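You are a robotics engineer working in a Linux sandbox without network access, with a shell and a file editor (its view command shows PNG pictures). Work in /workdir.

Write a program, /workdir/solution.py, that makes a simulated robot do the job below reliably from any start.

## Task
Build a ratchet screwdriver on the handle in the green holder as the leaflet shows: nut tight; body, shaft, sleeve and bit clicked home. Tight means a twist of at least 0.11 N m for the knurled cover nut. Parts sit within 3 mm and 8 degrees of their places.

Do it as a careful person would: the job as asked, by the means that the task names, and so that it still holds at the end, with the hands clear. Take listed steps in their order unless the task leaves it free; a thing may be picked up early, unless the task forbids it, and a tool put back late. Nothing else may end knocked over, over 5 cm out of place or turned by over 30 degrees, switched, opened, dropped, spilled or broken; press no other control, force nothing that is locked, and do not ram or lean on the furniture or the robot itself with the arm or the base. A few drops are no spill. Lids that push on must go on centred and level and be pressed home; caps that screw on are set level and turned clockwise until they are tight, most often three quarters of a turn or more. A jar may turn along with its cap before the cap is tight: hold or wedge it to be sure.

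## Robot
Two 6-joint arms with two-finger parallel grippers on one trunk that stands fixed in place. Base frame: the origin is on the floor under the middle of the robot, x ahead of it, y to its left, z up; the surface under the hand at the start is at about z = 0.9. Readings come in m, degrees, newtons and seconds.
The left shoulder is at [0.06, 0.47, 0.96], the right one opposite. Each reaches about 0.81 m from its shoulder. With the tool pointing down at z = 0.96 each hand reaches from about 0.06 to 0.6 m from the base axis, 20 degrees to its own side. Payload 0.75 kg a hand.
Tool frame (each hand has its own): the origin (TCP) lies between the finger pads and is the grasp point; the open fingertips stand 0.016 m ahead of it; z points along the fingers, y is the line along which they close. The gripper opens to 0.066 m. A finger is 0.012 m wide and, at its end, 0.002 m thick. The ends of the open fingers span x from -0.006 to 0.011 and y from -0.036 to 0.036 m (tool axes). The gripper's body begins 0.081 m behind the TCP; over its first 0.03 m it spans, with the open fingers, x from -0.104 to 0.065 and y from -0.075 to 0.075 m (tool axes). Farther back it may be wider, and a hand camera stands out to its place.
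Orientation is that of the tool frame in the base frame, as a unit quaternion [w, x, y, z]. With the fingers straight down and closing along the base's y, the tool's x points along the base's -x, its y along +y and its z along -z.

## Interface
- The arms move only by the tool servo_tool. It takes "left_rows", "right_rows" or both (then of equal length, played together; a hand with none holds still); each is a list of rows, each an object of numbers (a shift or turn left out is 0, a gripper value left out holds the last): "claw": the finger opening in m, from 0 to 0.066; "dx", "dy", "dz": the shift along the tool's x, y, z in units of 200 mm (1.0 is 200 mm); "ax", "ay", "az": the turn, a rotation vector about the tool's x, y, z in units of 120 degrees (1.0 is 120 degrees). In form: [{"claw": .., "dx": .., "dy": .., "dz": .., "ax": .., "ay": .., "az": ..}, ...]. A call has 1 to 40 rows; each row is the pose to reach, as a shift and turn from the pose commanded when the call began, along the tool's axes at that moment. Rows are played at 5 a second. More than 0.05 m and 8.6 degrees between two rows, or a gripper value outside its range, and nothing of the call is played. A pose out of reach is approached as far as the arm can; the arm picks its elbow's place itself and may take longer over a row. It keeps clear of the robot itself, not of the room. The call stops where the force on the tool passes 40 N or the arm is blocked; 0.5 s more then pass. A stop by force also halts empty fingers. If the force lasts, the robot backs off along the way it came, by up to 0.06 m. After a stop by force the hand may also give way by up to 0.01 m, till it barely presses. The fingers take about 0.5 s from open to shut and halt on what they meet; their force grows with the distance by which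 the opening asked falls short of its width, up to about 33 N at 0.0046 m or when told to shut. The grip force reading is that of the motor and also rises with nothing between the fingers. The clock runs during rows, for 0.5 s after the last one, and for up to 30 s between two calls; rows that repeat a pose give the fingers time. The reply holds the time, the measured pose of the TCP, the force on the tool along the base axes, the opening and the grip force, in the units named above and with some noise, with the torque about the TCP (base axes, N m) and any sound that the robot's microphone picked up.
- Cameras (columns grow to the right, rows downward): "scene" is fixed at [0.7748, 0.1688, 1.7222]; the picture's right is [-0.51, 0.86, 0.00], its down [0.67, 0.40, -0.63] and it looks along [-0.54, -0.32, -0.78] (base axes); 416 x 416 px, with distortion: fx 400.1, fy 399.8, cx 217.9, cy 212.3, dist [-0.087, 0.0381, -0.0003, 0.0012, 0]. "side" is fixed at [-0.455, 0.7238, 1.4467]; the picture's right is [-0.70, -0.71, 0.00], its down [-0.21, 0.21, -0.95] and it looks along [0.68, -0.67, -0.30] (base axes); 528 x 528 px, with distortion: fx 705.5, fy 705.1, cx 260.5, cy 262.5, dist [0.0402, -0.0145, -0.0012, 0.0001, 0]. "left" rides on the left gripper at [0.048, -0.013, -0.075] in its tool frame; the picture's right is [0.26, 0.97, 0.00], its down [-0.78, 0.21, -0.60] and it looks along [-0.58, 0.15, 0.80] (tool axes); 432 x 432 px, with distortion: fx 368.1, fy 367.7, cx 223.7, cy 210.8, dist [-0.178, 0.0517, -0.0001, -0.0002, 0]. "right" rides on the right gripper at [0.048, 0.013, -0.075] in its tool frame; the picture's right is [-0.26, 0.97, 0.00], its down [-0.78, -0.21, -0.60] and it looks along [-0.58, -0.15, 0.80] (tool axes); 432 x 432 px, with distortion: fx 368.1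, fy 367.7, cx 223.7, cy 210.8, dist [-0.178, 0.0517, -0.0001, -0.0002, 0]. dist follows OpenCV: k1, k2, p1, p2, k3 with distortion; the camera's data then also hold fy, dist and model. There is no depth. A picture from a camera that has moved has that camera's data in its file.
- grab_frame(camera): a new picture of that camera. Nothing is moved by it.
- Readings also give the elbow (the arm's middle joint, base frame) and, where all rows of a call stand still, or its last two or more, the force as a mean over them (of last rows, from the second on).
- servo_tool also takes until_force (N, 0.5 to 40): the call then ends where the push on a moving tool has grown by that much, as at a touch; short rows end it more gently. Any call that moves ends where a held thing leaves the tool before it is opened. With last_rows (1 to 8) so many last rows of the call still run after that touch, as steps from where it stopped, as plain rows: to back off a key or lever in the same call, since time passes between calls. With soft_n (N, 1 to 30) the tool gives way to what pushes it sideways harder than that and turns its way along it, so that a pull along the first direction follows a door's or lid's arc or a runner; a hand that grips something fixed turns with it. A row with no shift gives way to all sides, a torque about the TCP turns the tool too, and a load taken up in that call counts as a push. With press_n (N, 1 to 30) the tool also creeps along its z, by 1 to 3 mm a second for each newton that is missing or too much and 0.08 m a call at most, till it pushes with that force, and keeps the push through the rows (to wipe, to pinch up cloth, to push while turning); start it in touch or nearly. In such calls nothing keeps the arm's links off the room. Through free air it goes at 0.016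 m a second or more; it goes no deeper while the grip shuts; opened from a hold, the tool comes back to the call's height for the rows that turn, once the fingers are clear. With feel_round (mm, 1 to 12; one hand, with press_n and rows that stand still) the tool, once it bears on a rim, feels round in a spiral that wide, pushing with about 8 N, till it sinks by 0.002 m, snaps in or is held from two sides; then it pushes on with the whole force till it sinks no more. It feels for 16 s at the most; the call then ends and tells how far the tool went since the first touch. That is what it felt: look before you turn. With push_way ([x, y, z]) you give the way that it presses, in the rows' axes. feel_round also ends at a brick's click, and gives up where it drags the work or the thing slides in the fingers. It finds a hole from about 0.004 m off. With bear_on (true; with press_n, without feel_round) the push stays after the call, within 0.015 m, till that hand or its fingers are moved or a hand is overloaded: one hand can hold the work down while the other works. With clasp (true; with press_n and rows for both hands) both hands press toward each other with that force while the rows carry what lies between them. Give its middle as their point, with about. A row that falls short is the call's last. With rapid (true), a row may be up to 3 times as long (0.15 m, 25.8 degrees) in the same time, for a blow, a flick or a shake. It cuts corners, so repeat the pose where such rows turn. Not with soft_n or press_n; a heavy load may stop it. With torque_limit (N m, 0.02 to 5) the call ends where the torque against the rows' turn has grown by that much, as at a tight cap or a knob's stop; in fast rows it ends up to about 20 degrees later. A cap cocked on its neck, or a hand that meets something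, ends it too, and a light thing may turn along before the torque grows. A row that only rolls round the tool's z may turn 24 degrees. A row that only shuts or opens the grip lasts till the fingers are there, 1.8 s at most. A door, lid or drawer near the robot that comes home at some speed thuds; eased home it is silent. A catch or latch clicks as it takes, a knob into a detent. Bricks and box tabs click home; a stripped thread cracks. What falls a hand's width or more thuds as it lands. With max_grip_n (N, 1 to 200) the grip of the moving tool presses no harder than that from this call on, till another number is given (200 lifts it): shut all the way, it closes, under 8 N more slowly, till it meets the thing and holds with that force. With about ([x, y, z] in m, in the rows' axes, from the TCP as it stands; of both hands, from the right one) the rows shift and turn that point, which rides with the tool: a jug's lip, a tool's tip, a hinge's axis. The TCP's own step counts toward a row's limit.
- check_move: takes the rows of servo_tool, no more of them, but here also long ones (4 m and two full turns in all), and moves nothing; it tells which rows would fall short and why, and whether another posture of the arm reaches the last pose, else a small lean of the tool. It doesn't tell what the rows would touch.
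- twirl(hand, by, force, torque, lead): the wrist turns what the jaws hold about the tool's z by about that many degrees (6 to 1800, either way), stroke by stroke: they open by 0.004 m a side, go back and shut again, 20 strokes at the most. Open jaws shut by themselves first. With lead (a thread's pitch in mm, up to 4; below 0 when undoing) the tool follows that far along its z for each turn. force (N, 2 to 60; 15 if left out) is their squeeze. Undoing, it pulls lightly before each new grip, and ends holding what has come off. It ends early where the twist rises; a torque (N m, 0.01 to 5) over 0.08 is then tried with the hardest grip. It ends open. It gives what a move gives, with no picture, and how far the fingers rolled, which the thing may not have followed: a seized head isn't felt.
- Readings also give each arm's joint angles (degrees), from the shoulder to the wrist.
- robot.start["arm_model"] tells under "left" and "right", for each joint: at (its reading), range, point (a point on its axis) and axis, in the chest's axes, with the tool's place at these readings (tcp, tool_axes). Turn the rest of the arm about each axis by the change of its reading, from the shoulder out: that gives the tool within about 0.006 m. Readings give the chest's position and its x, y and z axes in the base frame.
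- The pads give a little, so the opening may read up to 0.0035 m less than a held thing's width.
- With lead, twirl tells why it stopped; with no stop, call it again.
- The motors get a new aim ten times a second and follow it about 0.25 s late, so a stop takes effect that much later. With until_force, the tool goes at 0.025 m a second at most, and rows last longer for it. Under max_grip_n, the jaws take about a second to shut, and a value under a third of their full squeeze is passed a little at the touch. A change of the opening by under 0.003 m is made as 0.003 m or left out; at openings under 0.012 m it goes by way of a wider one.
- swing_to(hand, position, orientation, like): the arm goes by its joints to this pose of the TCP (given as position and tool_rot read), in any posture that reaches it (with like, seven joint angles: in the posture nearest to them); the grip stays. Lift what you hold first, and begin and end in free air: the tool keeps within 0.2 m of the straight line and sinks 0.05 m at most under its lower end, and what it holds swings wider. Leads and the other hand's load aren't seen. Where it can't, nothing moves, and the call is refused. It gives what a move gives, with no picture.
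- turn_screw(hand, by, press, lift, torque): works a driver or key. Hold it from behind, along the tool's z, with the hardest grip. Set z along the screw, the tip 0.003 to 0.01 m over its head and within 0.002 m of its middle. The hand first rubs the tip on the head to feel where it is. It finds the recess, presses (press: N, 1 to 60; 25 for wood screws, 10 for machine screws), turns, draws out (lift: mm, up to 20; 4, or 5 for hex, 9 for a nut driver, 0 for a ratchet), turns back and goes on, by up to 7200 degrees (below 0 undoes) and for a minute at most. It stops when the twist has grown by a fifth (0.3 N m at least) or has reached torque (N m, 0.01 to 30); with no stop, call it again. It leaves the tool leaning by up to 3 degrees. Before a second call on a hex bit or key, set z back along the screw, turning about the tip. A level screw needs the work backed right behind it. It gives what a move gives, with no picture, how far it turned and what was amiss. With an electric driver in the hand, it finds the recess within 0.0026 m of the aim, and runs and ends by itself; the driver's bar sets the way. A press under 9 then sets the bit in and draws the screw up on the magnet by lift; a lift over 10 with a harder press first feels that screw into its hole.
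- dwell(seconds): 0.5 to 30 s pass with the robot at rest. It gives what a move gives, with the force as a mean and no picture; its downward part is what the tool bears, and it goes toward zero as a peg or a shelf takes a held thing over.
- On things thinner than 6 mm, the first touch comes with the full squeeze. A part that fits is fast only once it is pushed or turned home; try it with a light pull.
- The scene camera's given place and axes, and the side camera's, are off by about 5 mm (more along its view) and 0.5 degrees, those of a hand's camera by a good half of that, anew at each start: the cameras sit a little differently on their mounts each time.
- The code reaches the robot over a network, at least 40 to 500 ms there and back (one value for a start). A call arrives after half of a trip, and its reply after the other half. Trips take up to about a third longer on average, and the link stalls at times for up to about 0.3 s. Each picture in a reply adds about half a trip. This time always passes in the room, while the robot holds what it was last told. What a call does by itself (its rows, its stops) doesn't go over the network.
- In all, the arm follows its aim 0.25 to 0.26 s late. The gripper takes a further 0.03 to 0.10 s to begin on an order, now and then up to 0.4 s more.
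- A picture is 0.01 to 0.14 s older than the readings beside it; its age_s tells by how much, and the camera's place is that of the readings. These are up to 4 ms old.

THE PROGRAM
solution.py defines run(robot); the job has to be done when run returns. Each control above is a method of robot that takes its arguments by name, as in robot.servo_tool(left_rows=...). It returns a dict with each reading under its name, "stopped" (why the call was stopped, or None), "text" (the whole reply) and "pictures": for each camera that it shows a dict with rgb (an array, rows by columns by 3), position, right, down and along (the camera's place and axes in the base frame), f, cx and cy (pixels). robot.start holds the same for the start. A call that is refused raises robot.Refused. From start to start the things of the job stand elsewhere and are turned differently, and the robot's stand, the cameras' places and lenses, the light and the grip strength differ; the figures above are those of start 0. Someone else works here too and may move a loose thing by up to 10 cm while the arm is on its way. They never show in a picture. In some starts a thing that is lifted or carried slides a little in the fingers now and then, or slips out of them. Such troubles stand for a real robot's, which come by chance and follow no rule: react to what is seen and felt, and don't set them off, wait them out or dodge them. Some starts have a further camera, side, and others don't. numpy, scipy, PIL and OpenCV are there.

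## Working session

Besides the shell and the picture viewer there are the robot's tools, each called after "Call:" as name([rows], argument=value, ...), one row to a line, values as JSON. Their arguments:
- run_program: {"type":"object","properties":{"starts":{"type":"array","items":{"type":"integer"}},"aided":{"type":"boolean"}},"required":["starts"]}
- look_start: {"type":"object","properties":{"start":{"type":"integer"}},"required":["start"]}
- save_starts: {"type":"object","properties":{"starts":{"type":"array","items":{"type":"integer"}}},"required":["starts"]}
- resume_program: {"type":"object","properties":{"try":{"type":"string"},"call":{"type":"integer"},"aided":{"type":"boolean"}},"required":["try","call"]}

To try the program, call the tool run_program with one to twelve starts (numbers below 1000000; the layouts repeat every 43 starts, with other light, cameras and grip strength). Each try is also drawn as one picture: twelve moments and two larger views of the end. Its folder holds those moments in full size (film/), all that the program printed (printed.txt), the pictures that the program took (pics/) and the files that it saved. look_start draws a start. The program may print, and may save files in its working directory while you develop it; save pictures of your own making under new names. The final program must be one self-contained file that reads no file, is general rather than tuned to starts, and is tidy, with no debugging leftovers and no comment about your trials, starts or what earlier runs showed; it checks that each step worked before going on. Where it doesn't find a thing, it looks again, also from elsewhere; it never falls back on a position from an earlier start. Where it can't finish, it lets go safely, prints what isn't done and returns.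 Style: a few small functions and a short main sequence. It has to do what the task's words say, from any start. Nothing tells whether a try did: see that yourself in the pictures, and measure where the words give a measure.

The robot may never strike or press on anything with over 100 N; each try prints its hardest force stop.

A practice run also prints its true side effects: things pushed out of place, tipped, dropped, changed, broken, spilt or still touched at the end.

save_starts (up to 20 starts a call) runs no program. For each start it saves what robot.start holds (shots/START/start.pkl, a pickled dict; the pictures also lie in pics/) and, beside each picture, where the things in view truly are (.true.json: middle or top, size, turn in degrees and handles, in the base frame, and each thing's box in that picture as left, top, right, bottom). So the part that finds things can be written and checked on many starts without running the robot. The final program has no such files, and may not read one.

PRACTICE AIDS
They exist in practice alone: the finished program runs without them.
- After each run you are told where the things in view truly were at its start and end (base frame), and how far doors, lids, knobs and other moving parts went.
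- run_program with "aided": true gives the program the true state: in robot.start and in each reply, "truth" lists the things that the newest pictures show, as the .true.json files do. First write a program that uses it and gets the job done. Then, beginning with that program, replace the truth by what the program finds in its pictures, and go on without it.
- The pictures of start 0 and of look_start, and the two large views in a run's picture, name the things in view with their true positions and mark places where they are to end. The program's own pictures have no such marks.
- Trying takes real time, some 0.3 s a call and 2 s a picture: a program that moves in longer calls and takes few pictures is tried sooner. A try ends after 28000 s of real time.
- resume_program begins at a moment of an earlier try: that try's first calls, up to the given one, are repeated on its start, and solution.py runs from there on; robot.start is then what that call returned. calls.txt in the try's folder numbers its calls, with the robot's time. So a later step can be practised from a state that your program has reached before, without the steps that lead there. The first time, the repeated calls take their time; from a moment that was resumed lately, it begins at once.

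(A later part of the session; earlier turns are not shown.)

```bash
cd /workdir/src; cat f_plan.py g_look.py
```

```text
# ---------------------------------------------------------------- planning

Grasps = namedtuple('Grasps', 'tools widths costs')
Place = namedtuple('Place', 'parent poses mouth depth')
Move = namedtuple('Move', 'cost hand grasp width place target')
RELAY = 50


def strain(hand, tools):
    """How awkward the poses are for the arm and its camera; 1000 and more is too awkward."""
    _, shoulder, elbow, twist, pitch, roll = joints(hand.side, shift(z=25) @ tools).T / DEG
    beyond = np.max([33 - elbow, elbow - 165, shoulder - 62, 20 - pitch, pitch - 120, abs(roll) - 158, abs(twist) - 150,
                     100 * tools[..., 2, 2].T - 12], axis=0)
    view = np.arccos(-(tools @ hand.mount)[..., 2, 2].T) / DEG
    return (np.maximum(0, 62 - elbow) + 0.05 * abs(roll) + 0.1 * abs(twist) + 0.4 * abs(view - 45)
            + 0.5 * np.maximum(0, view - 58) + 2 * np.maximum(0, beyond + 10) + 1000 * (beyond > 0)).T


def crowding(room):
    return 8 * max(0, 2.5 - room) + 1000 * (room < -0.8)


def grasps(part, pose):
    """The ways to hold the part as it rests in this pose, with the tool's poses in the part's frame."""
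    kind, sites = part.kind, []
    if pose[2, 2] > 0.7:
        sites = [(site, kind.width, 0) for site in turned(pose @ shift(z=kind.grip), kind.step)]
    else:
        width, middle, floor = max(kind.width, 7.5), kind.height / 2, apply(pose, part.shape.skin)[:, 2].min()
        holds = [(along, 0, 0, width, 0) for along in (middle, kind.grip + 6)]
        holds += [(middle, skew, 0, width * 1.1 + 0.25 * abs(skew), 20 + abs(skew)) for skew in (-35, -18, 18, 35)]
        holds += [(middle, 90, aside, kind.height, 30 + 4 * abs(aside)) for aside in (-2.5, 0, 2.5) if kind.height < 32]
        for (along, skew, aside, across, cost), heading, side in product(holds, (0, 180), (0, 15, -15)):
            site = frame((pose @ shift(z=along))[:3, 3]) @ spin(z=azimuth(pose[:, 2]) + heading + skew)
            sink = min((site[2, 3] - floor) / MM - 1.2 - abs(side) / 12, 4)
            sites.append((site @ shift(x=aside, z=-sink) @ spin(x=side), across, cost + abs(side)))
    leans = np.array([pointing(0, lean) @ inv(TIP @ shift(x=lean / 10)) for lean in range(-35, 46, 5)])
    return Grasps(np.vstack([inv(pose) @ site @ leans for site, _, _ in sites]),
                  *(np.repeat([site[k] for site in sites], len(leans)) for k in (1, 2)))


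def costs(hand, ways, poses):
    return ways.costs + strain(hand, poses[:, None] @ ways.tools)


def usable(hand, ways, poses, obstacles, gap):
    """Those of the ways that suit the part in one of these poses, with what that costs added."""
    table = costs(hand, ways, poses)
    for row, k in np.argwhere(table < 1000):
        table[row, k] += crowding(obstacles.room(hand, poses[row] @ ways.tools[k], ways.widths[k] + gap))
    return Grasps(*(column[table.min(0) < 1000] for column in (ways.tools, ways.widths, table.min(0))))


def easiest(hand, ways, place, obstacles, limit=1000):
    """The easiest of the ways to hold the part at the place; it has no hand if none costs less than the limit."""
    poses = shift(z=place.depth) @ place.poses
    table, best = costs(hand, ways, poses), Move(limit, *[None] * 5)
    for row, k in zip(*np.unravel_index(np.argsort(table, axis=None), table.shape)):
        if table[row, k] >= best.cost:
            break
        cost = table[row, k] + crowding(obstacles.room(hand, poses[row] @ ways.tools[k], ways.widths[k] + 6))
        if cost < best.cost:
            best = Move(cost, hand, ways.tools[k], ways.widths[k], place, place.poses[row])
    return best


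def square(ways):
    """Those of the ways in which the fingers close straight across the part's axis."""
    return Grasps(*(column[abs(ways.tools[:, 2, 1]) < 0.1] for column in ways))


def stands(bench, part, obstacles):
    """Free places between the hands where the part can be set down, upright or lying, with their costs."""
    kind, board, (x, y) = part.kind, bench.board.pose(), bench.holder.pose()[:2, 3]
    holes = apply(board, np.array([other.rack for other in KINDS if other.rack and other.rack[2]] + [(*SPARE_HOLE, 0)]) * MM)
    attitudes = list(turned(np.eye(4), 30 if kind.symmetry == 180 else 360)) * (kind.name not in ('shaft', 'bit'))
    attitudes += list(turned(np.eye(4), 20) @ lying(part)) * int(part.pose()[2, 2] < 0.7)
    places = []
    for spot, attitude in product(bench.ground(grid((x - 0.085, x + 0.05), (y + 0.07, 0.12), 16)), attitudes):
        points = apply(frame(spot) @ attitude, part.shape.skin)
        foot, on_board = points[points[:, 2] < spot[2] + 2 * MM], spot[2] > TABLE + 0.01
        if (bench.on_board(foot).min() > 5 and np.linalg.norm(foot[:, None, :2] - holes[:, :2], axis=2).min() > 7 * MM
                if on_board else bench.on_board(points).max() < -10):
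            places.append((RELAY, Place(bench.board if on_board else None, (frame(spot) @ attitude)[None], 0, 0)))
    if kind.name in ('shaft', 'magnet'):
        places.append((RELAY - 15, Place(bench.board, turned(board @ shift(*SPARE_HOLE, -8), 30), 8, 2)))
    return [(cost, place) for cost, place in places
            if part.shape.distance(apply(inv(place.poses[0]), obstacles.near(place.poses[0]))).min(initial=1) > 6 * MM]


def lying(part):
    """The part's pose as it lies along x, with its middle over the origin."""
    pose = spin(y=90) @ shift(z=-part.kind.height / 2) @ spin(z=90 * part.name.startswith('pawl'))
    return frame([0, 0, -apply(pose, part.shape.skin)[:, 2].min()]) @ pose


def next_move(bench, part, later=None):
    """The easiest move of the part to its seat, or else to a stand from which it gets there, now or on the later bench."""
    kind, source, later, right = part.kind, part.pose(), later or bench, bench.right
    now, then = Obstacles(bench.known(but=part)), Obstacles(later.known(but=part))
    seat = Place(bench.host(part), turned(later.seat(part), kind.symmetry), kind.mouth, kind.depth)
    best = easiest(right, usable(right, square(grasps(part, source)), source[None], then, 9), seat, then)
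    if best.cost < RELAY + 10:
        return best
    ways = {hand: usable(hand, grasps(part, source), source[None], now, 9) for hand in bench.hands}
    total, onward, relays = best.cost, {}, []
    for extra, place in stands(bench, part, now):
        upright = place.poses[0, 2, 2] > 0.7
        if upright not in onward:
            onward[upright] = usable(right, square(grasps(part, place.poses[0])), shift(z=kind.depth) @ seat.poses, then, 6)
        rest = extra + costs(right, onward[upright], place.poses).min(initial=1000)
        relays += [(rest + costs(hand, ways[hand], place.poses).min(initial=1000), extra, hand, place, onward[upright])
                   for hand in bench.hands if rest < total]
    for bound, extra, hand, place, next_ways in sorted(relays, key=lambda relay: relay[0]):
        if bound >= total - 5:
            break
        first = easiest(hand, ways[hand], place, now, total - extra)
        if first.hand:
            second = easiest(right, next_ways, Place(None, first.target[None], 0, 0), then, total - extra - first.cost)
            best, total = (first, extra + first.cost + second.cost) if second.hand else (best, total)
    require(best.hand, f'the hands find no way to take the {part.name} to its place')
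    return best


def within_reach(hand, pose, elbow=31):
    """The pose, drawn toward the shoulder as far as the arm needs to reach it."""
    while joints(hand.side, pose)[2] < elbow * DEG:
        pose = frame(0.01 * (SHOULDER[hand.side] - pose[:3, 3]) * [1, 1, 0.3]) @ pose
    return pose


def route(hand, goal, opening, obstacles, load):
    """The poses of a way to the goal that leads up, across and down, as low as the obstacles allow."""
    start, best = hand.pose(), (-np.inf, None)
    for rise, back in sorted(product((0, 25, 50, 90, 140, 200), (0, 60, 130)), key=sum):
        height = max(start[2, 3], goal[2, 3]) + rise * MM
        poses = [within_reach(hand, frame([-back * MM, 0, height - end[2, 3]]) @ end) for end in (start, goal)]
        poses.append(within_reach(hand, goal, 25))
        way = [tool for tool in hand.way(poses, 25) if min(np.linalg.norm((tool - end)[:3, 3]) for end in (start, goal)) > 0.015]
        room = min((obstacles.room(hand, tool, opening, load) for tool in way), default=20)
        if room > best[0] + 2:
            best = room, poses
        if room > 14:
            break
    require(best[0] > 0, 'the way is blocked')
    return best[1]


def vantage(bench, points, distance, obstacles, hands):
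    """The hand and the pose from which its camera sees most of the points from about this distance."""
    best = 1000, None, None
    for hand in hands:
        back = frame(-(hand.mount @ frame([0, 0, distance]))[:3, 3])
        tools = np.array([frame(points.mean(0)) @ pointing(heading, lean) @ back
                          for heading in np.arange(0, 360, 20) + np.random.uniform(20) for lean in (-35, -15, 5, 25)])
        for cost, tool in sorted(zip(strain(hand, tools), tools), key=lambda option: option[0]):
            if cost < best[0]:
                cost += 200 * (1 - obstacles.seen(hand, tool, points).mean())
            if cost < best[0] and obstacles.room(hand, tool, 66) > 12:
                best = cost, hand, tool
    return best[1:]


# ---------------------------------------------------------------- looking

STILL, HELD = np.array([1, 1, 0.1, 0, 0, 0.4]), np.array([0.8, 0.15, 0.8, 0.5, 2, 2])
STANDING, SEATED = np.array([1, 1, 0.2, 0.7, 0.7, 2]), np.array([0.3, 0.3, 2, 0.7, 0.7, 1.5])


def travel(bench, hand, goal, opening=None):
    for other in bench.hands:
        if other is not hand and np.linalg.norm((other.pose() - other.rest)[:3, 3]) > 0.06:
            park(bench, other)
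    fly(bench, hand, goal, opening)


def fly(bench, hand, goal, opening):
    load = next((part for part in bench.parts if part.parent is hand), None)
    poses = route(hand, goal, max(hand.width(), opening or 0), Obstacles(bench.known(but=load)), load)
    hand.move(*poses, opening=opening)


def park(bench, hand):
    fly(bench, hand, hand.rest, None)
    hand.swing(hand.rest)


def pivot(thing):
    """The frame, in its parent's, in which a thing may be off: held things turn about the fingertips."""
    if not isinstance(thing.parent, Hand) or abs(thing.local[1, 2]) > 0.7:
        return frame(thing.local[:3, 3])
    return TIP @ spin(y=azimuth(thing.local[[2, 0], 2]))


def look(bench, hand, anchor, loose={}, picture=None):
    """Corrects the hand's pose by the anchor, and those of the loose things {thing: spread}, from a picture.

    Returns how well the edges of each thing in view are matched."""
    picture, tool, things = picture or hand.snap(), hand.pose(), bench.known()
    loose = {**{thing: STILL for thing in things if thing.parent is None and thing is not anchor.root()},
             **{bench.handle: np.array([0.2, 0.2, 0.02, 0.4, 0.4, 0.7])}, **loose}
    pivots, masks = [pivot(thing) for thing in loose], hand.fingers(inv(hand.mount), hand.width())

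    def locals_(x):
        return {thing: about @ nudged(np.eye(4), amounts) @ inv(about) @ thing.local
                for thing, about, amounts in zip(loose, pivots, x[6:].reshape(-1, 6))}

    def scene(x):
        moved, poses = locals_(x), {None: np.eye(4), hand: nudged(tool, x[:6])}
        view = inv(poses[hand] @ hand.mount)

        def placed(thing):
            if thing not in poses:
                poses[thing] = placed(thing.parent) @ moved.get(thing, thing.local)
            return poses[thing]
        return [(thing.shape, view @ placed(thing)) for thing in things] + masks

    spread, best = np.concatenate([hand.doubt(), *loose.values()]) * np.tile(UNITS, 1 + len(loose)), (-1,)
    for scale in (1, 3):
        score, x, owners, match = fit(picture, scene, spread * scale)
        matches = {thing: match[owners == k].mean() for k, thing in enumerate(things) if (owners == k).sum() > 7}
        if score > best[0] + 0.02:
            best = score, x, matches
        if score > 0.5 and all(matches.get(thing, 1) > 0.45 for thing in (anchor, *loose) if thing.kind):
            break
    score, x, matches = best
    if score > 0.3:
        for thing, local in locals_(x).items():
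            thing.local = local
        hand.offsets, hand.checked = joints(hand.side, nudged(tool, x[:6])) - hand.angles(), hand.angles()
    return matches


def sight(picture, camera, doubt, shapes, attitudes, spots, blur, masks=()):
    """The best score and pose of a group of [(shape, pose)] in a picture from a camera that is off by about doubt."""
    def trial(pose):
        def scene(x):
            view = inv(nudged(camera, x[:6]))
            return [(shape, view @ where) for shape, where in [(s, nudged(pose, x[6:]) @ p) for s, p in shapes] + list(masks)]

        score, x, _, _ = fit(picture, scene, np.r_[doubt, blur, blur, 0, 0, 0, 4] * np.tile(UNITS, 2))
        return score, nudged(pose, x[6:])

    poses = search(picture, inv(camera), shapes, attitudes, spots, blur)
    return max(map(trial, poses[:6]), key=lambda result: result[0], default=(0, None))


def overlook(bench, hand, y):
    """A picture of the table at y, from high above its near edge."""
    travel(bench, hand, within_reach(hand, frame([0.3, y, 1.15]) @ pointing(0, 0), 45))
    picture = hand.snap()
    picture.cover(hand.fingers(inv(hand.mount), hand.width()))
    return picture


def sightings(bench, scene, shapes, attitudes, spots):
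    """Where a large thing seems to be: in the scene picture, and then from the hands along the table."""
    yield sight(scene, scene.pose, np.repeat([5, 0.5], 3), shapes, attitudes, spots, 3)
    for y in (-0.05, -0.25, 0.1, 0.25):
        hand = bench.hands[y > 0]
        picture = overlook(bench, hand, y)
        yield sight(picture, hand.pose() @ hand.mount, hand.doubt(), shapes, attitudes, spots, 7, hand.fingers(hand.pose(), 66))


def locate(bench, scene, thing, yaws, spots, hands):
    """Finds a large thing with what it carries, and makes sure of it with these hands' cameras."""
    group = [other for other in bench.things if other.root() is thing]
    shapes = [(other.shape, inv(thing.pose()) @ other.pose()) for other in group if not other.kind or other.kind.width > 13]
    for score, pose in sightings(bench, scene, shapes, [spin(z=yaw) for yaw in yaws], spots):
        thing.local, found = pose if score > 0.4 else thing.local, score > 0.4
        for hand in hands if found else ():
            picture = overlook(bench, hand, np.clip(pose[1, 3], *sorted([hand.rest[1, 3], -hand.rest[1, 3] / 20])))
            for other in group:
                other.known = True
            loose = {thing: np.array([8, 8, 0, 0, 0, 1.5])} if hand is hands[0] else {}
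            found = found and look(bench, hand, thing, loose, picture).get(thing, 0) > 0.35
        for other in group:
            other.known = found
        if found:
            return True


def survey(bench):
    for hand in bench.hands:
        hand.swing(hand.rest)
    scene = Picture(bench.robot.grab_frame(camera='scene')['pictures']['scene'])
    require(locate(bench, scene, bench.holder, range(-20, 21, 20), grid((0.25, 0.62), (-0.45, 0.2), 6), [bench.right]),
            'the holder is not to be seen')
    x, y = bench.holder.pose()[:2, 3]
    locate(bench, scene, bench.leaflet, range(-15, 16, 3), grid((x + 0.12, x + 0.3), (y - 0.2, y + 0.1), 8), [])
    bench.leaflet.shape = bench.leaflet.shape.mask()
    require(locate(bench, scene, bench.board, range(-60, 61, 4), grid((0.25, 0.62), (-0.2, 0.35), 6, TABLE + 0.025), bench.hands),
            'the parts board is not to be seen')


def glance(bench, part, hand, spots):
    """Looks for the part on those of the spots that the hand sees. Returns a score, a pose and which spots these are."""
    picture, others = hand.snap(), bench.known()
    look(bench, hand, bench.board, picture=picture)
    tool, camera = hand.pose(), hand.pose() @ hand.mount
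    seen = Obstacles(others).seen(hand, tool, spots + [0, 0, 3 * MM])
    masks = [(thing.shape.mask(), thing.pose()) for thing in others if thing is not bench.board] + hand.fingers(tool, 66)
    picture.cover([(shape, inv(camera) @ pose) for shape, pose in masks])
    attitudes = [pose @ lying(part) for pose in turned(np.eye(4), 10)]
    attitudes += [spin(z=yaw) for yaw in range(0, part.kind.symmetry % 360 or 1, 15)]
    return *sight(picture, camera, np.repeat([1, 0.2], 3), [(part.shape, np.eye(4))], attitudes, spots[seen], 2, masks), seen


def find(bench, part):
    """Searches the table and the board for a part, first where it was last, and makes sure of it from close by."""
    spots, obstacles = bench.ground(grid((0.2, 0.62), (-0.5, 0.42), 2)), Obstacles(bench.known())
    last = part.pose() if part.local[:3, 3].any() else (bench.board.pose() + bench.holder.pose()) / 2
    chances = 1 / (1 + (np.linalg.norm(spots - last[:3, 3], axis=1) / 0.12) ** 3)
    for _ in range(25):
        likeliest = spots[np.random.choice(len(spots), 300, p=chances / chances.sum())]
        near = np.linalg.norm(likeliest[:, None] - likeliest, axis=2) < 0.09
        points = likeliest[near[near.sum(1).argmax()]]
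        hand, tool = vantage(bench, points + [0, 0, 3 * MM], 0.27, obstacles, bench.hands)
        chances[np.linalg.norm(spots - points.mean(0), axis=1) < 0.09] *= 0.7
        if hand:
            travel(bench, hand, tool, 66)
            score, pose, seen = glance(bench, part, hand, spots)
            chances[seen] *= 0.05
            if score > 0.33 and confirm(bench, part, pose, spots, obstacles):
                return
    raise Mishap(f'the {part.name} is not to be seen')


def confirm(bench, part, pose, spots, obstacles):
    points = apply(pose, part.shape.skin)
    hand, tool = vantage(bench, points, 0.16, obstacles, bench.hands)
    if hand:
        travel(bench, hand, tool, 66)
        score, pose, _ = glance(bench, part, hand, spots[np.linalg.norm((spots - points.mean(0))[:, :2], axis=1) < 0.015])
        if score > 0.45:
            part.put(bench.board if bench.on_board(pose[:3, 3]) > 0 and points[:, 2].min() > TABLE + 0.015 else None, pose)
            part.known = True
    return part.known
```

```bash
cd /workdir/src; cat h_work.py x_dbg.py
```

```text
# ---------------------------------------------------------------- handling the parts

def check(bench, hand, part, spread, anchor=None, loose={}):
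    """Looks at the part; if it is not where it should be, it counts as lost."""
    part.known = bool(look(bench, hand, anchor or part, {part: spread, **loose}).get(part, 1) > 0.33)
    require(part.known, f'the {part.name} is not where it was')


def pick(bench, part, move):
    hand, grasp = move.hand, move.grasp

    def tool(height):
        return shift(z=height) @ part.pose() @ grasp

    obstacles = Obstacles(bench.known(but=part))
    opening = next((move.width + gap for gap in (15, 12) if obstacles.room(hand, tool(0), move.width + gap) > 2), move.width + 9)
    clear = (part.points()[:, 2].max() - (tool(0) @ TIP)[2, 3]) / MM + 5
    travel(bench, hand, tool(clear + 20), opening)
    check(bench, hand, part, STANDING)
    hand.move(tool(clear + 3))
    check(bench, hand, part, STANDING / 2)
    hand.settle(tool(clear + 3), TIP, 1, 3)
    hand.move(tool(2), step=6)
    check(bench, hand, part, STANDING / 2)
    hand.settle(tool(2), TIP, 0.5, 1.5)
    hand.dip(tool(-0.5), TIP)
    off = change(np.eye(4), inv(hand.pose() @ TIP) @ tool(0) @ TIP)
    width = hand.grip(0)
    part.known = bool(abs(width - move.width + 1) < 4.5 and width > 1.5)
    require(part.known, f'the fingers have missed the {part.name}')
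    part.parent, part.local = hand, TIP @ nudged(np.eye(4), off * [1, 0, 1, 0, 1, 0]) @ inv(grasp @ TIP)
    hand.rise(14 + max(0, (bench.ground(part.points())[:, 2] - part.points()[:, 2]).max() / MM))


def lower(bench, hand, part, place, target):
    """Brings the held part down into the target pose of a place, as far as it goes freely."""
    anchor, local = place.parent or bench.board, inv((place.parent or bench.board).pose()) @ target

    def tool(height, aside=(0, 0)):
        return shift(*aside, height) @ anchor.pose() @ local @ inv(part.local)

    travel(bench, hand, tool(place.mouth + 16))
    look(bench, hand, anchor, {part: HELD})
    for attempt in range(6):
        hand.move(tool(place.mouth + 6))
        look(bench, hand, anchor, {part: HELD / 2})
        if not place.mouth:
            hand.settle(tool(5), part.local, 1.5, 2)
            return hand.dip(tool(-2), part.local)
        aside = np.random.normal(0, 0.3 * attempt, 2)
        if part.name.startswith('pawl'):
            aside += 0.08 * (anchor.pose()[:2, :2] @ part.kind.seat[:2])
        hand.enter(tool(place.mouth, aside), part.local)
        hand.sink(tool(place.depth, aside), part.local)
        if hand.above(tool(place.depth), part.local) < min(4.5, (place.mouth - place.depth) / 2):
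            return
        hand.rise(place.mouth + 5 - hand.above(tool(0), part.local))
    raise Mishap(f'the {part.name} does not go in')


def release(hand, part, parent, target):
    top = (part.points()[:, 2].max() - (hand.pose() @ TIP)[2, 3]) / MM
    hand.grip(hand.width() + 7)
    part.put(parent, target)
    hand.rise(top + 12)


def carry(bench, part, move):
    local = inv(move.place.parent.pose()) @ move.target if move.place.parent else move.target
    pick(bench, part, move)
    lower(bench, move.hand, part, move.place, move.place.parent.pose() @ local if move.place.parent else local)
    seated = move.place.mouth > 0
    release(move.hand, part, move.place.parent,
            (move.place.parent.pose() @ local if move.place.parent else local) if seated else level(part.pose(), move.target))


def level(pose, target):
    """The target, moved sideways to under the pose."""
    return frame((pose - target)[:3, 3] * [1, 1, 0]) @ target


def proud(part):
    """By how many mm the part stands above its seat."""
    return part.local[2, 3] / MM - part.kind.seat[2]


def push(bench, part):
    """Presses the part down till it clicks: with the fingertips on its top, or the pointed bit between them."""
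    hand, kind, obstacles = bench.right, part.kind, Obstacles(bench.known(but=part))
    pointed, opening = kind.name == 'bit', kind.push or 0
    corner, top = shift(8.8, 0, 16), shift(z=16 if pointed else kind.height)
    ways = np.array([top @ pointing(heading, lean) @ inv(corner)
                     for heading in (50, 90, 130, -50, -90, -130) for lean in range(3, 46, 4)])
    way = ways[np.argmin([strain(hand, tool) + crowding(obstacles.room(hand, tool, opening)) for tool in part.pose() @ ways])]
    travel(bench, hand, shift(z=22) @ part.pose() @ way, opening)
    check(bench, hand, part, SEATED)
    hand.move(shift(z=6) @ part.pose() @ way)
    check(bench, hand, part, SEATED / 2)
    if pointed:
        hand.settle(part.pose() @ way, corner, 0.5)
        hand.grip(0)
    else:
        hand.enter(part.pose() @ way, corner)
    for force in (12, 18, 23, 27) if kind.push is not None else (6,):
        if not hand.clicked:
            hand.press(corner, force)
    hand.grip(opening)
    part.local[2, 3] = kind.seat[2] * MM
    hand.rise(20)


def stroke(hand, tools):
    """Turns what the hand grips through these poses; returns the twists felt on the way."""
    twists = []
    for pair in zip(tools[1::2], tools[2::2]):
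        hand.move(*pair, learn=False)
        twists.append(-np.dot(hand.read('torque'), hand.reading()[:3, 2]))
        if min(twists[-2:]) > 0.17 and len(twists) > 1:
            break
    return twists


def tighten(bench, nut):
    """Turns the nut clockwise, stroke by stroke, till it is down and the fingers slip on it."""
    hand, obstacles, angles = bench.right, Obstacles(bench.known(but=nut)), range(60, -61, -15)
    ways = np.array([[spin(z=angle) for angle in angles] @ grasp for grasp in grasps(nut, nut.pose()).tools])
    strains = strain(hand, nut.pose() @ ways).max(1)
    way = next((ways[k] for k in np.argsort(strains)
                if min(obstacles.room(hand, tool, 50) for tool in nut.pose() @ ways[k, ::2]) > 1), ways[strains.argmin()])
    travel(bench, hand, shift(z=25) @ nut.pose() @ way[0], 50)
    check(bench, hand, nut, SEATED * [1, 1, 1, 1, 1, 0])
    for _ in range(16):
        hand.move(nut.pose() @ way[0], step=8)
        check(bench, hand, nut, SEATED * [1, 1, 0.5, 1, 1, 0])
        hand.settle(nut.pose() @ way[0], TIP, 0.7, 1.5)
        hand.grip(0, 26)
        twists = stroke(hand, [shift(z=-0.05 * k) @ tool for k, tool in enumerate(nut.pose() @ way)])
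        hand.grip(50)
        if min(twists[-2:]) > 0.17:
            return hand.rise(25)
        hand.move(*(nut.pose() @ way)[-3::-2], step=30)
    raise Mishap('the nut does not get tight')


def secure(bench, part):
    """Gets a part that is on its host home, and makes sure that it is."""
    hand, kind = bench.right, part.kind
    check(bench, hand, part, SEATED)
    if kind.name == 'nut':
        tighten(bench, part)
    elif kind.push is not None and not hand.clicked or proud(part) > 2:
        push(bench, part)
    if kind.name == 'nut' or kind.push is not None or proud(part) > 2:
        check(bench, hand, part, SEATED)
    require(proud(part) < (2 if kind.push is None or hand.clicked else 0.7), f'the {part.name} is not home')
    part.local = shift(*kind.seat) @ spin(z=azimuth(part.local[:, 0]))


def recover(bench):
    """After a mishap: the hands back off, and put down what they still hold."""
    for hand in bench.hands:
        for part in bench.parts:
            if part.parent is hand and hand.width() < 1.5:
                part.put(None, part.pose())
                part.known = False
        if np.linalg.norm((hand.pose() - hand.rest)[:3, 3]) > 0.06:
            hand.move(within_reach(hand, shift(z=30) @ hand.pose()), step=6, learn=False)
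            hand.swing(hand.reading())


def mount(bench, part):
    """Gets the part from wherever it is to its seat; after a mishap it goes on from what has come of that."""
    mishaps, bench.right.clicked = 0, False
    while True:
        try:
            if not part.known:
                find(bench, part)
            if part.parent is not bench.host(part):
                carry(bench, part, next_move(bench, part))
            if part.parent is bench.host(part):
                return secure(bench, part)
        except Mishap as mishap:
            print(f'{part.name}: {mishap}')
            recover(bench)
            mishaps += 1
            require(mishaps < 3, mishap)


def fetch_early(bench, part):
    """Finds the loose part, and moves it now if the finished screwdriver would be in the way of taking it."""
    find(bench, part)
    later = bench.finished(but=part)
    with suppress(Mishap):
        if next_move(later, part).cost < 120:
            return
    with suppress(Mishap):
        move = next_move(bench, part, later)
        if not move.place.mouth:
            carry(bench, part, move)


def run(robot):
    bench = Bench(robot)
    left = list(bench.parts)
    try:
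        survey(bench)
        fetch_early(bench, left[-1])
        while left:
            mount(bench, left[0])
            left.pop(0)
    except Mishap as mishap:
        print(f'Not done: {", ".join(part.name for part in left)} ({mishap}).')
    for hand in bench.hands:
        park(bench, hand)


import pickle, os, time, traceback
LOGF = open('log.txt', 'w')
np.set_printoptions(suppress=True, linewidth=200)
D = dict(n=0, calls=0, last=None, fits=[], t0=time.time(), rep=None)
def log(*a): print(*a, file=LOGF, flush=True)
_print = print
def print(*a, **k):
    _print(*a, **k)
    if not k: log('!!', *a, 'call', D['calls'])
def fmt(v): return '[' + ' '.join(f'{a:.1f}' for a in np.asarray(v) / UNITS[:len(v)]) + ']'
def draw(pic, shapes, name, scale=2):
    im = cv2.resize((255 * (pic.rgb[..., ::-1] / 255.) ** .75).astype(np.uint8), None, fx=scale, fy=scale, interpolation=cv2.INTER_CUBIC)
    if shapes:
        for p in pic.outline(shapes, 3)[2]: cv2.circle(im, tuple(np.round(((p + .5) * scale - .5) * 16).astype(int)), 11, (0, 0, 255), -1, cv2.LINE_AA, 4)
    cv2.imwrite(name + '.jpg', im, [1, 85])
WORD = {'body': 'ratchet body', 'nut': 'cover nut', 'bit': 'head bit', 'handle': 'bare', 'holder': 'bare'}
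def tru(name):
    w = WORD.get(name, name.split()[0])
    return ' | '.join(f"{t['centre'][:2]} y{t['yaw']:.0f} t{t['tilt']} z{t['foot_top_z'][0]}" for t in (D['last'] or {}).get('truth', []) if w in t['name'] and 'socket' not in t['name'])
class Counted:
    def __init__(s, r): s.r = r; s.start = r.start; s.Refused = r.Refused
    def __getattr__(s, k):
        def f(**a):
            D['calls'] += 1; r = getattr(s.r, k)(**a)
            if k == 'grab_frame': D['last'] = r
            else:
                D['rep'] = r
                extra = [l for l in r['text'].split('\n') if l and not l.startswith(('left', 'right', 'chest', 'clock'))]
                if extra or r['stopped']: log('     <', D['calls'], r['stopped'] or '', *[e[:150] for e in extra])
            return r
        return f
def force(h): return f"F{list(h.read('wrist_force'))} w{h.width():.1f}"
def wrap(name):
    def deco(g):
        f = globals()[name]; globals()[name] = lambda *a, **k: g(f, *a, **k)
    return deco
@wrap('fit')
def _(f, picture, scene, spread):
    r = f(picture, scene, spread); D['fits'].append((picture, scene(r[1]), r)); return r
@wrap('look')
def _(f, bench, hand, anchor, loose={}, picture=None):
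    D['fits'] = []; old = hand.pose(); olds = {t: t.pose() for t in loose}; locs = {t: t.local for t in loose}; d = hand.doubt()[0]
    m = f(bench, hand, anchor, loose, picture); D['n'] += 1
    pic, shapes, r = max(D['fits'], key=lambda e: e[2][0]); who = next(iter(loose), anchor)
    draw(pic, shapes, f"{D['n']:03d}{who.name.replace(' ', '')}")
    D.setdefault('shots', []).append((D['n'], hand.side, D['last']['pictures'].get(hand.side), old, hand.mount, hand.width()))
    log('   look', D['n'], hand.side[0], 'd%.1f' % d, fmt(change(old, hand.pose())), '/'.join('%.2f' % e[2][0] for e in D['fits']), f'{anchor.name}:{m.get(anchor, -1):.2f}' * (anchor is not who),
        f'{who.name}:{m.get(who, -1):.2f}', *[fmt(change(locs[t], t.local)) for t in loose], 'T', tru(who.name))
    return m
@wrap('sight')
def _(f, picture, camera, *a):
    D['fits'] = []; t0 = time.time(); s, pose = f(picture, camera, *a); D['n'] += 1
    if D['fits']: pic, shapes, r = max(D['fits'], key=lambda e: e[2][0]); draw(pic, shapes, f"{D['n']:03d}sight")
    log('   sight', D['n'], *['%.2f' % e[2][0] for e in D['fits']], pose is not None and (pose[:3, 3].round(3).tolist(), round(pose[2, 2], 1), round(azimuth(pose[:, 0 if pose[2, 2] > .7 else 2]))), '%.0fs' % (time.time() - t0))
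    return s, pose
@wrap('next_move')
def _(f, bench, part, later=None):
    t0 = time.time(); m = f(bench, part, later); q = lambda p: (joints(m.hand.side, p @ m.grasp) / DEG).round().astype(int).tolist()
    lean = lambda t: round(np.arccos(-t[2, 2]) / DEG * np.sign(-t[2, 0]))
    log(' plan', part.name, m.hand.side, 'cost %.0f' % m.cost, 'lean', lean(part.pose() @ m.grasp), lean(m.target @ m.grasp), 'w%.0f' % m.width, 'to', getattr(m.place.parent, 'name', 'table'), m.target[:3, 3].round(3).tolist(), q(part.pose()), q(m.target), '%.0fs' % (time.time() - t0))
    return m
@wrap('pick')
def _(f, bench, part, move):
    f(bench, part, move); log('  picked', force(move.hand))
@wrap('release')
def _(f, hand, part, parent, target):
    log('  release', fmt(change(target, part.pose())), force(hand)); f(hand, part, parent, target)
@wrap('stroke')
def _(f, hand, tools):
    r = f(hand, tools); log('  stroke', np.round(r, 2), force(hand)); return r
@wrap('find')
def _(f, bench, part):
    log(' find', part.name); f(bench, part); log(' found', part.pose()[:3, 3].round(3), 'T', tru(part.name))
@wrap('mount')
def _(f, bench, part):
    state = [{k: v for k, v in h.__dict__.items() if k != 'robot'} for h in bench.hands], [(getattr(t.parent, 'name', None), t.local, t.known) for t in bench.things], D['calls'], D['n']
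    for h in state[0]: h['reply'] = {k: v for k, v in h['reply'].items() if k != 'pictures'}
    pickle.dump(state, open(f"state_{part.name.replace(' ', '')}.pkl", 'wb'))
    log('MOUNT', part.name, 'call', D['calls'], 'clock', D['rep']['clock'], 'real %.0f' % (time.time() - D['t0'])); f(bench, part)
    log('DONE', part.name)
for _name in ('enter', 'sink', 'press'):
    def _w(f, name):
        def g(self, a, b):
            c = D['calls']; f(self, a, b)
            log('    ', name, fmt(change(a @ b, self.pose() @ b)) if name != 'press' else b, force(self), D['calls'] - c)
        return g
    setattr(Hand, _name, _w(getattr(Hand, _name), _name))
def resumed(robot, path):
    H, T, D['calls'], D['n'] = pickle.load(open(path, 'rb')); Hand.mount_error = lambda s: np.zeros(6)
    bench = Bench(robot); by = {t.name: t for t in bench.things}; D['rep'] = H[0]['reply']
    for h, d in zip(bench.hands, H): h.__dict__.update(d)
    for t, (p, l, k) in zip(bench.things, T): t.parent, t.local, t.known = by.get(p), l, k
    bench.leaflet.shape = bench.leaflet.shape.mask()
    return bench
@wrap('run')
def _(f, robot):
    try: f(Counted(robot))
    except Exception: log(traceback.format_exc()); raise
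    finally: pickle.dump(D.get('shots'), open('shots.pkl', 'wb')); log('END calls', D['calls'], 'real %.0f' % (time.time() - D['t0']))
```

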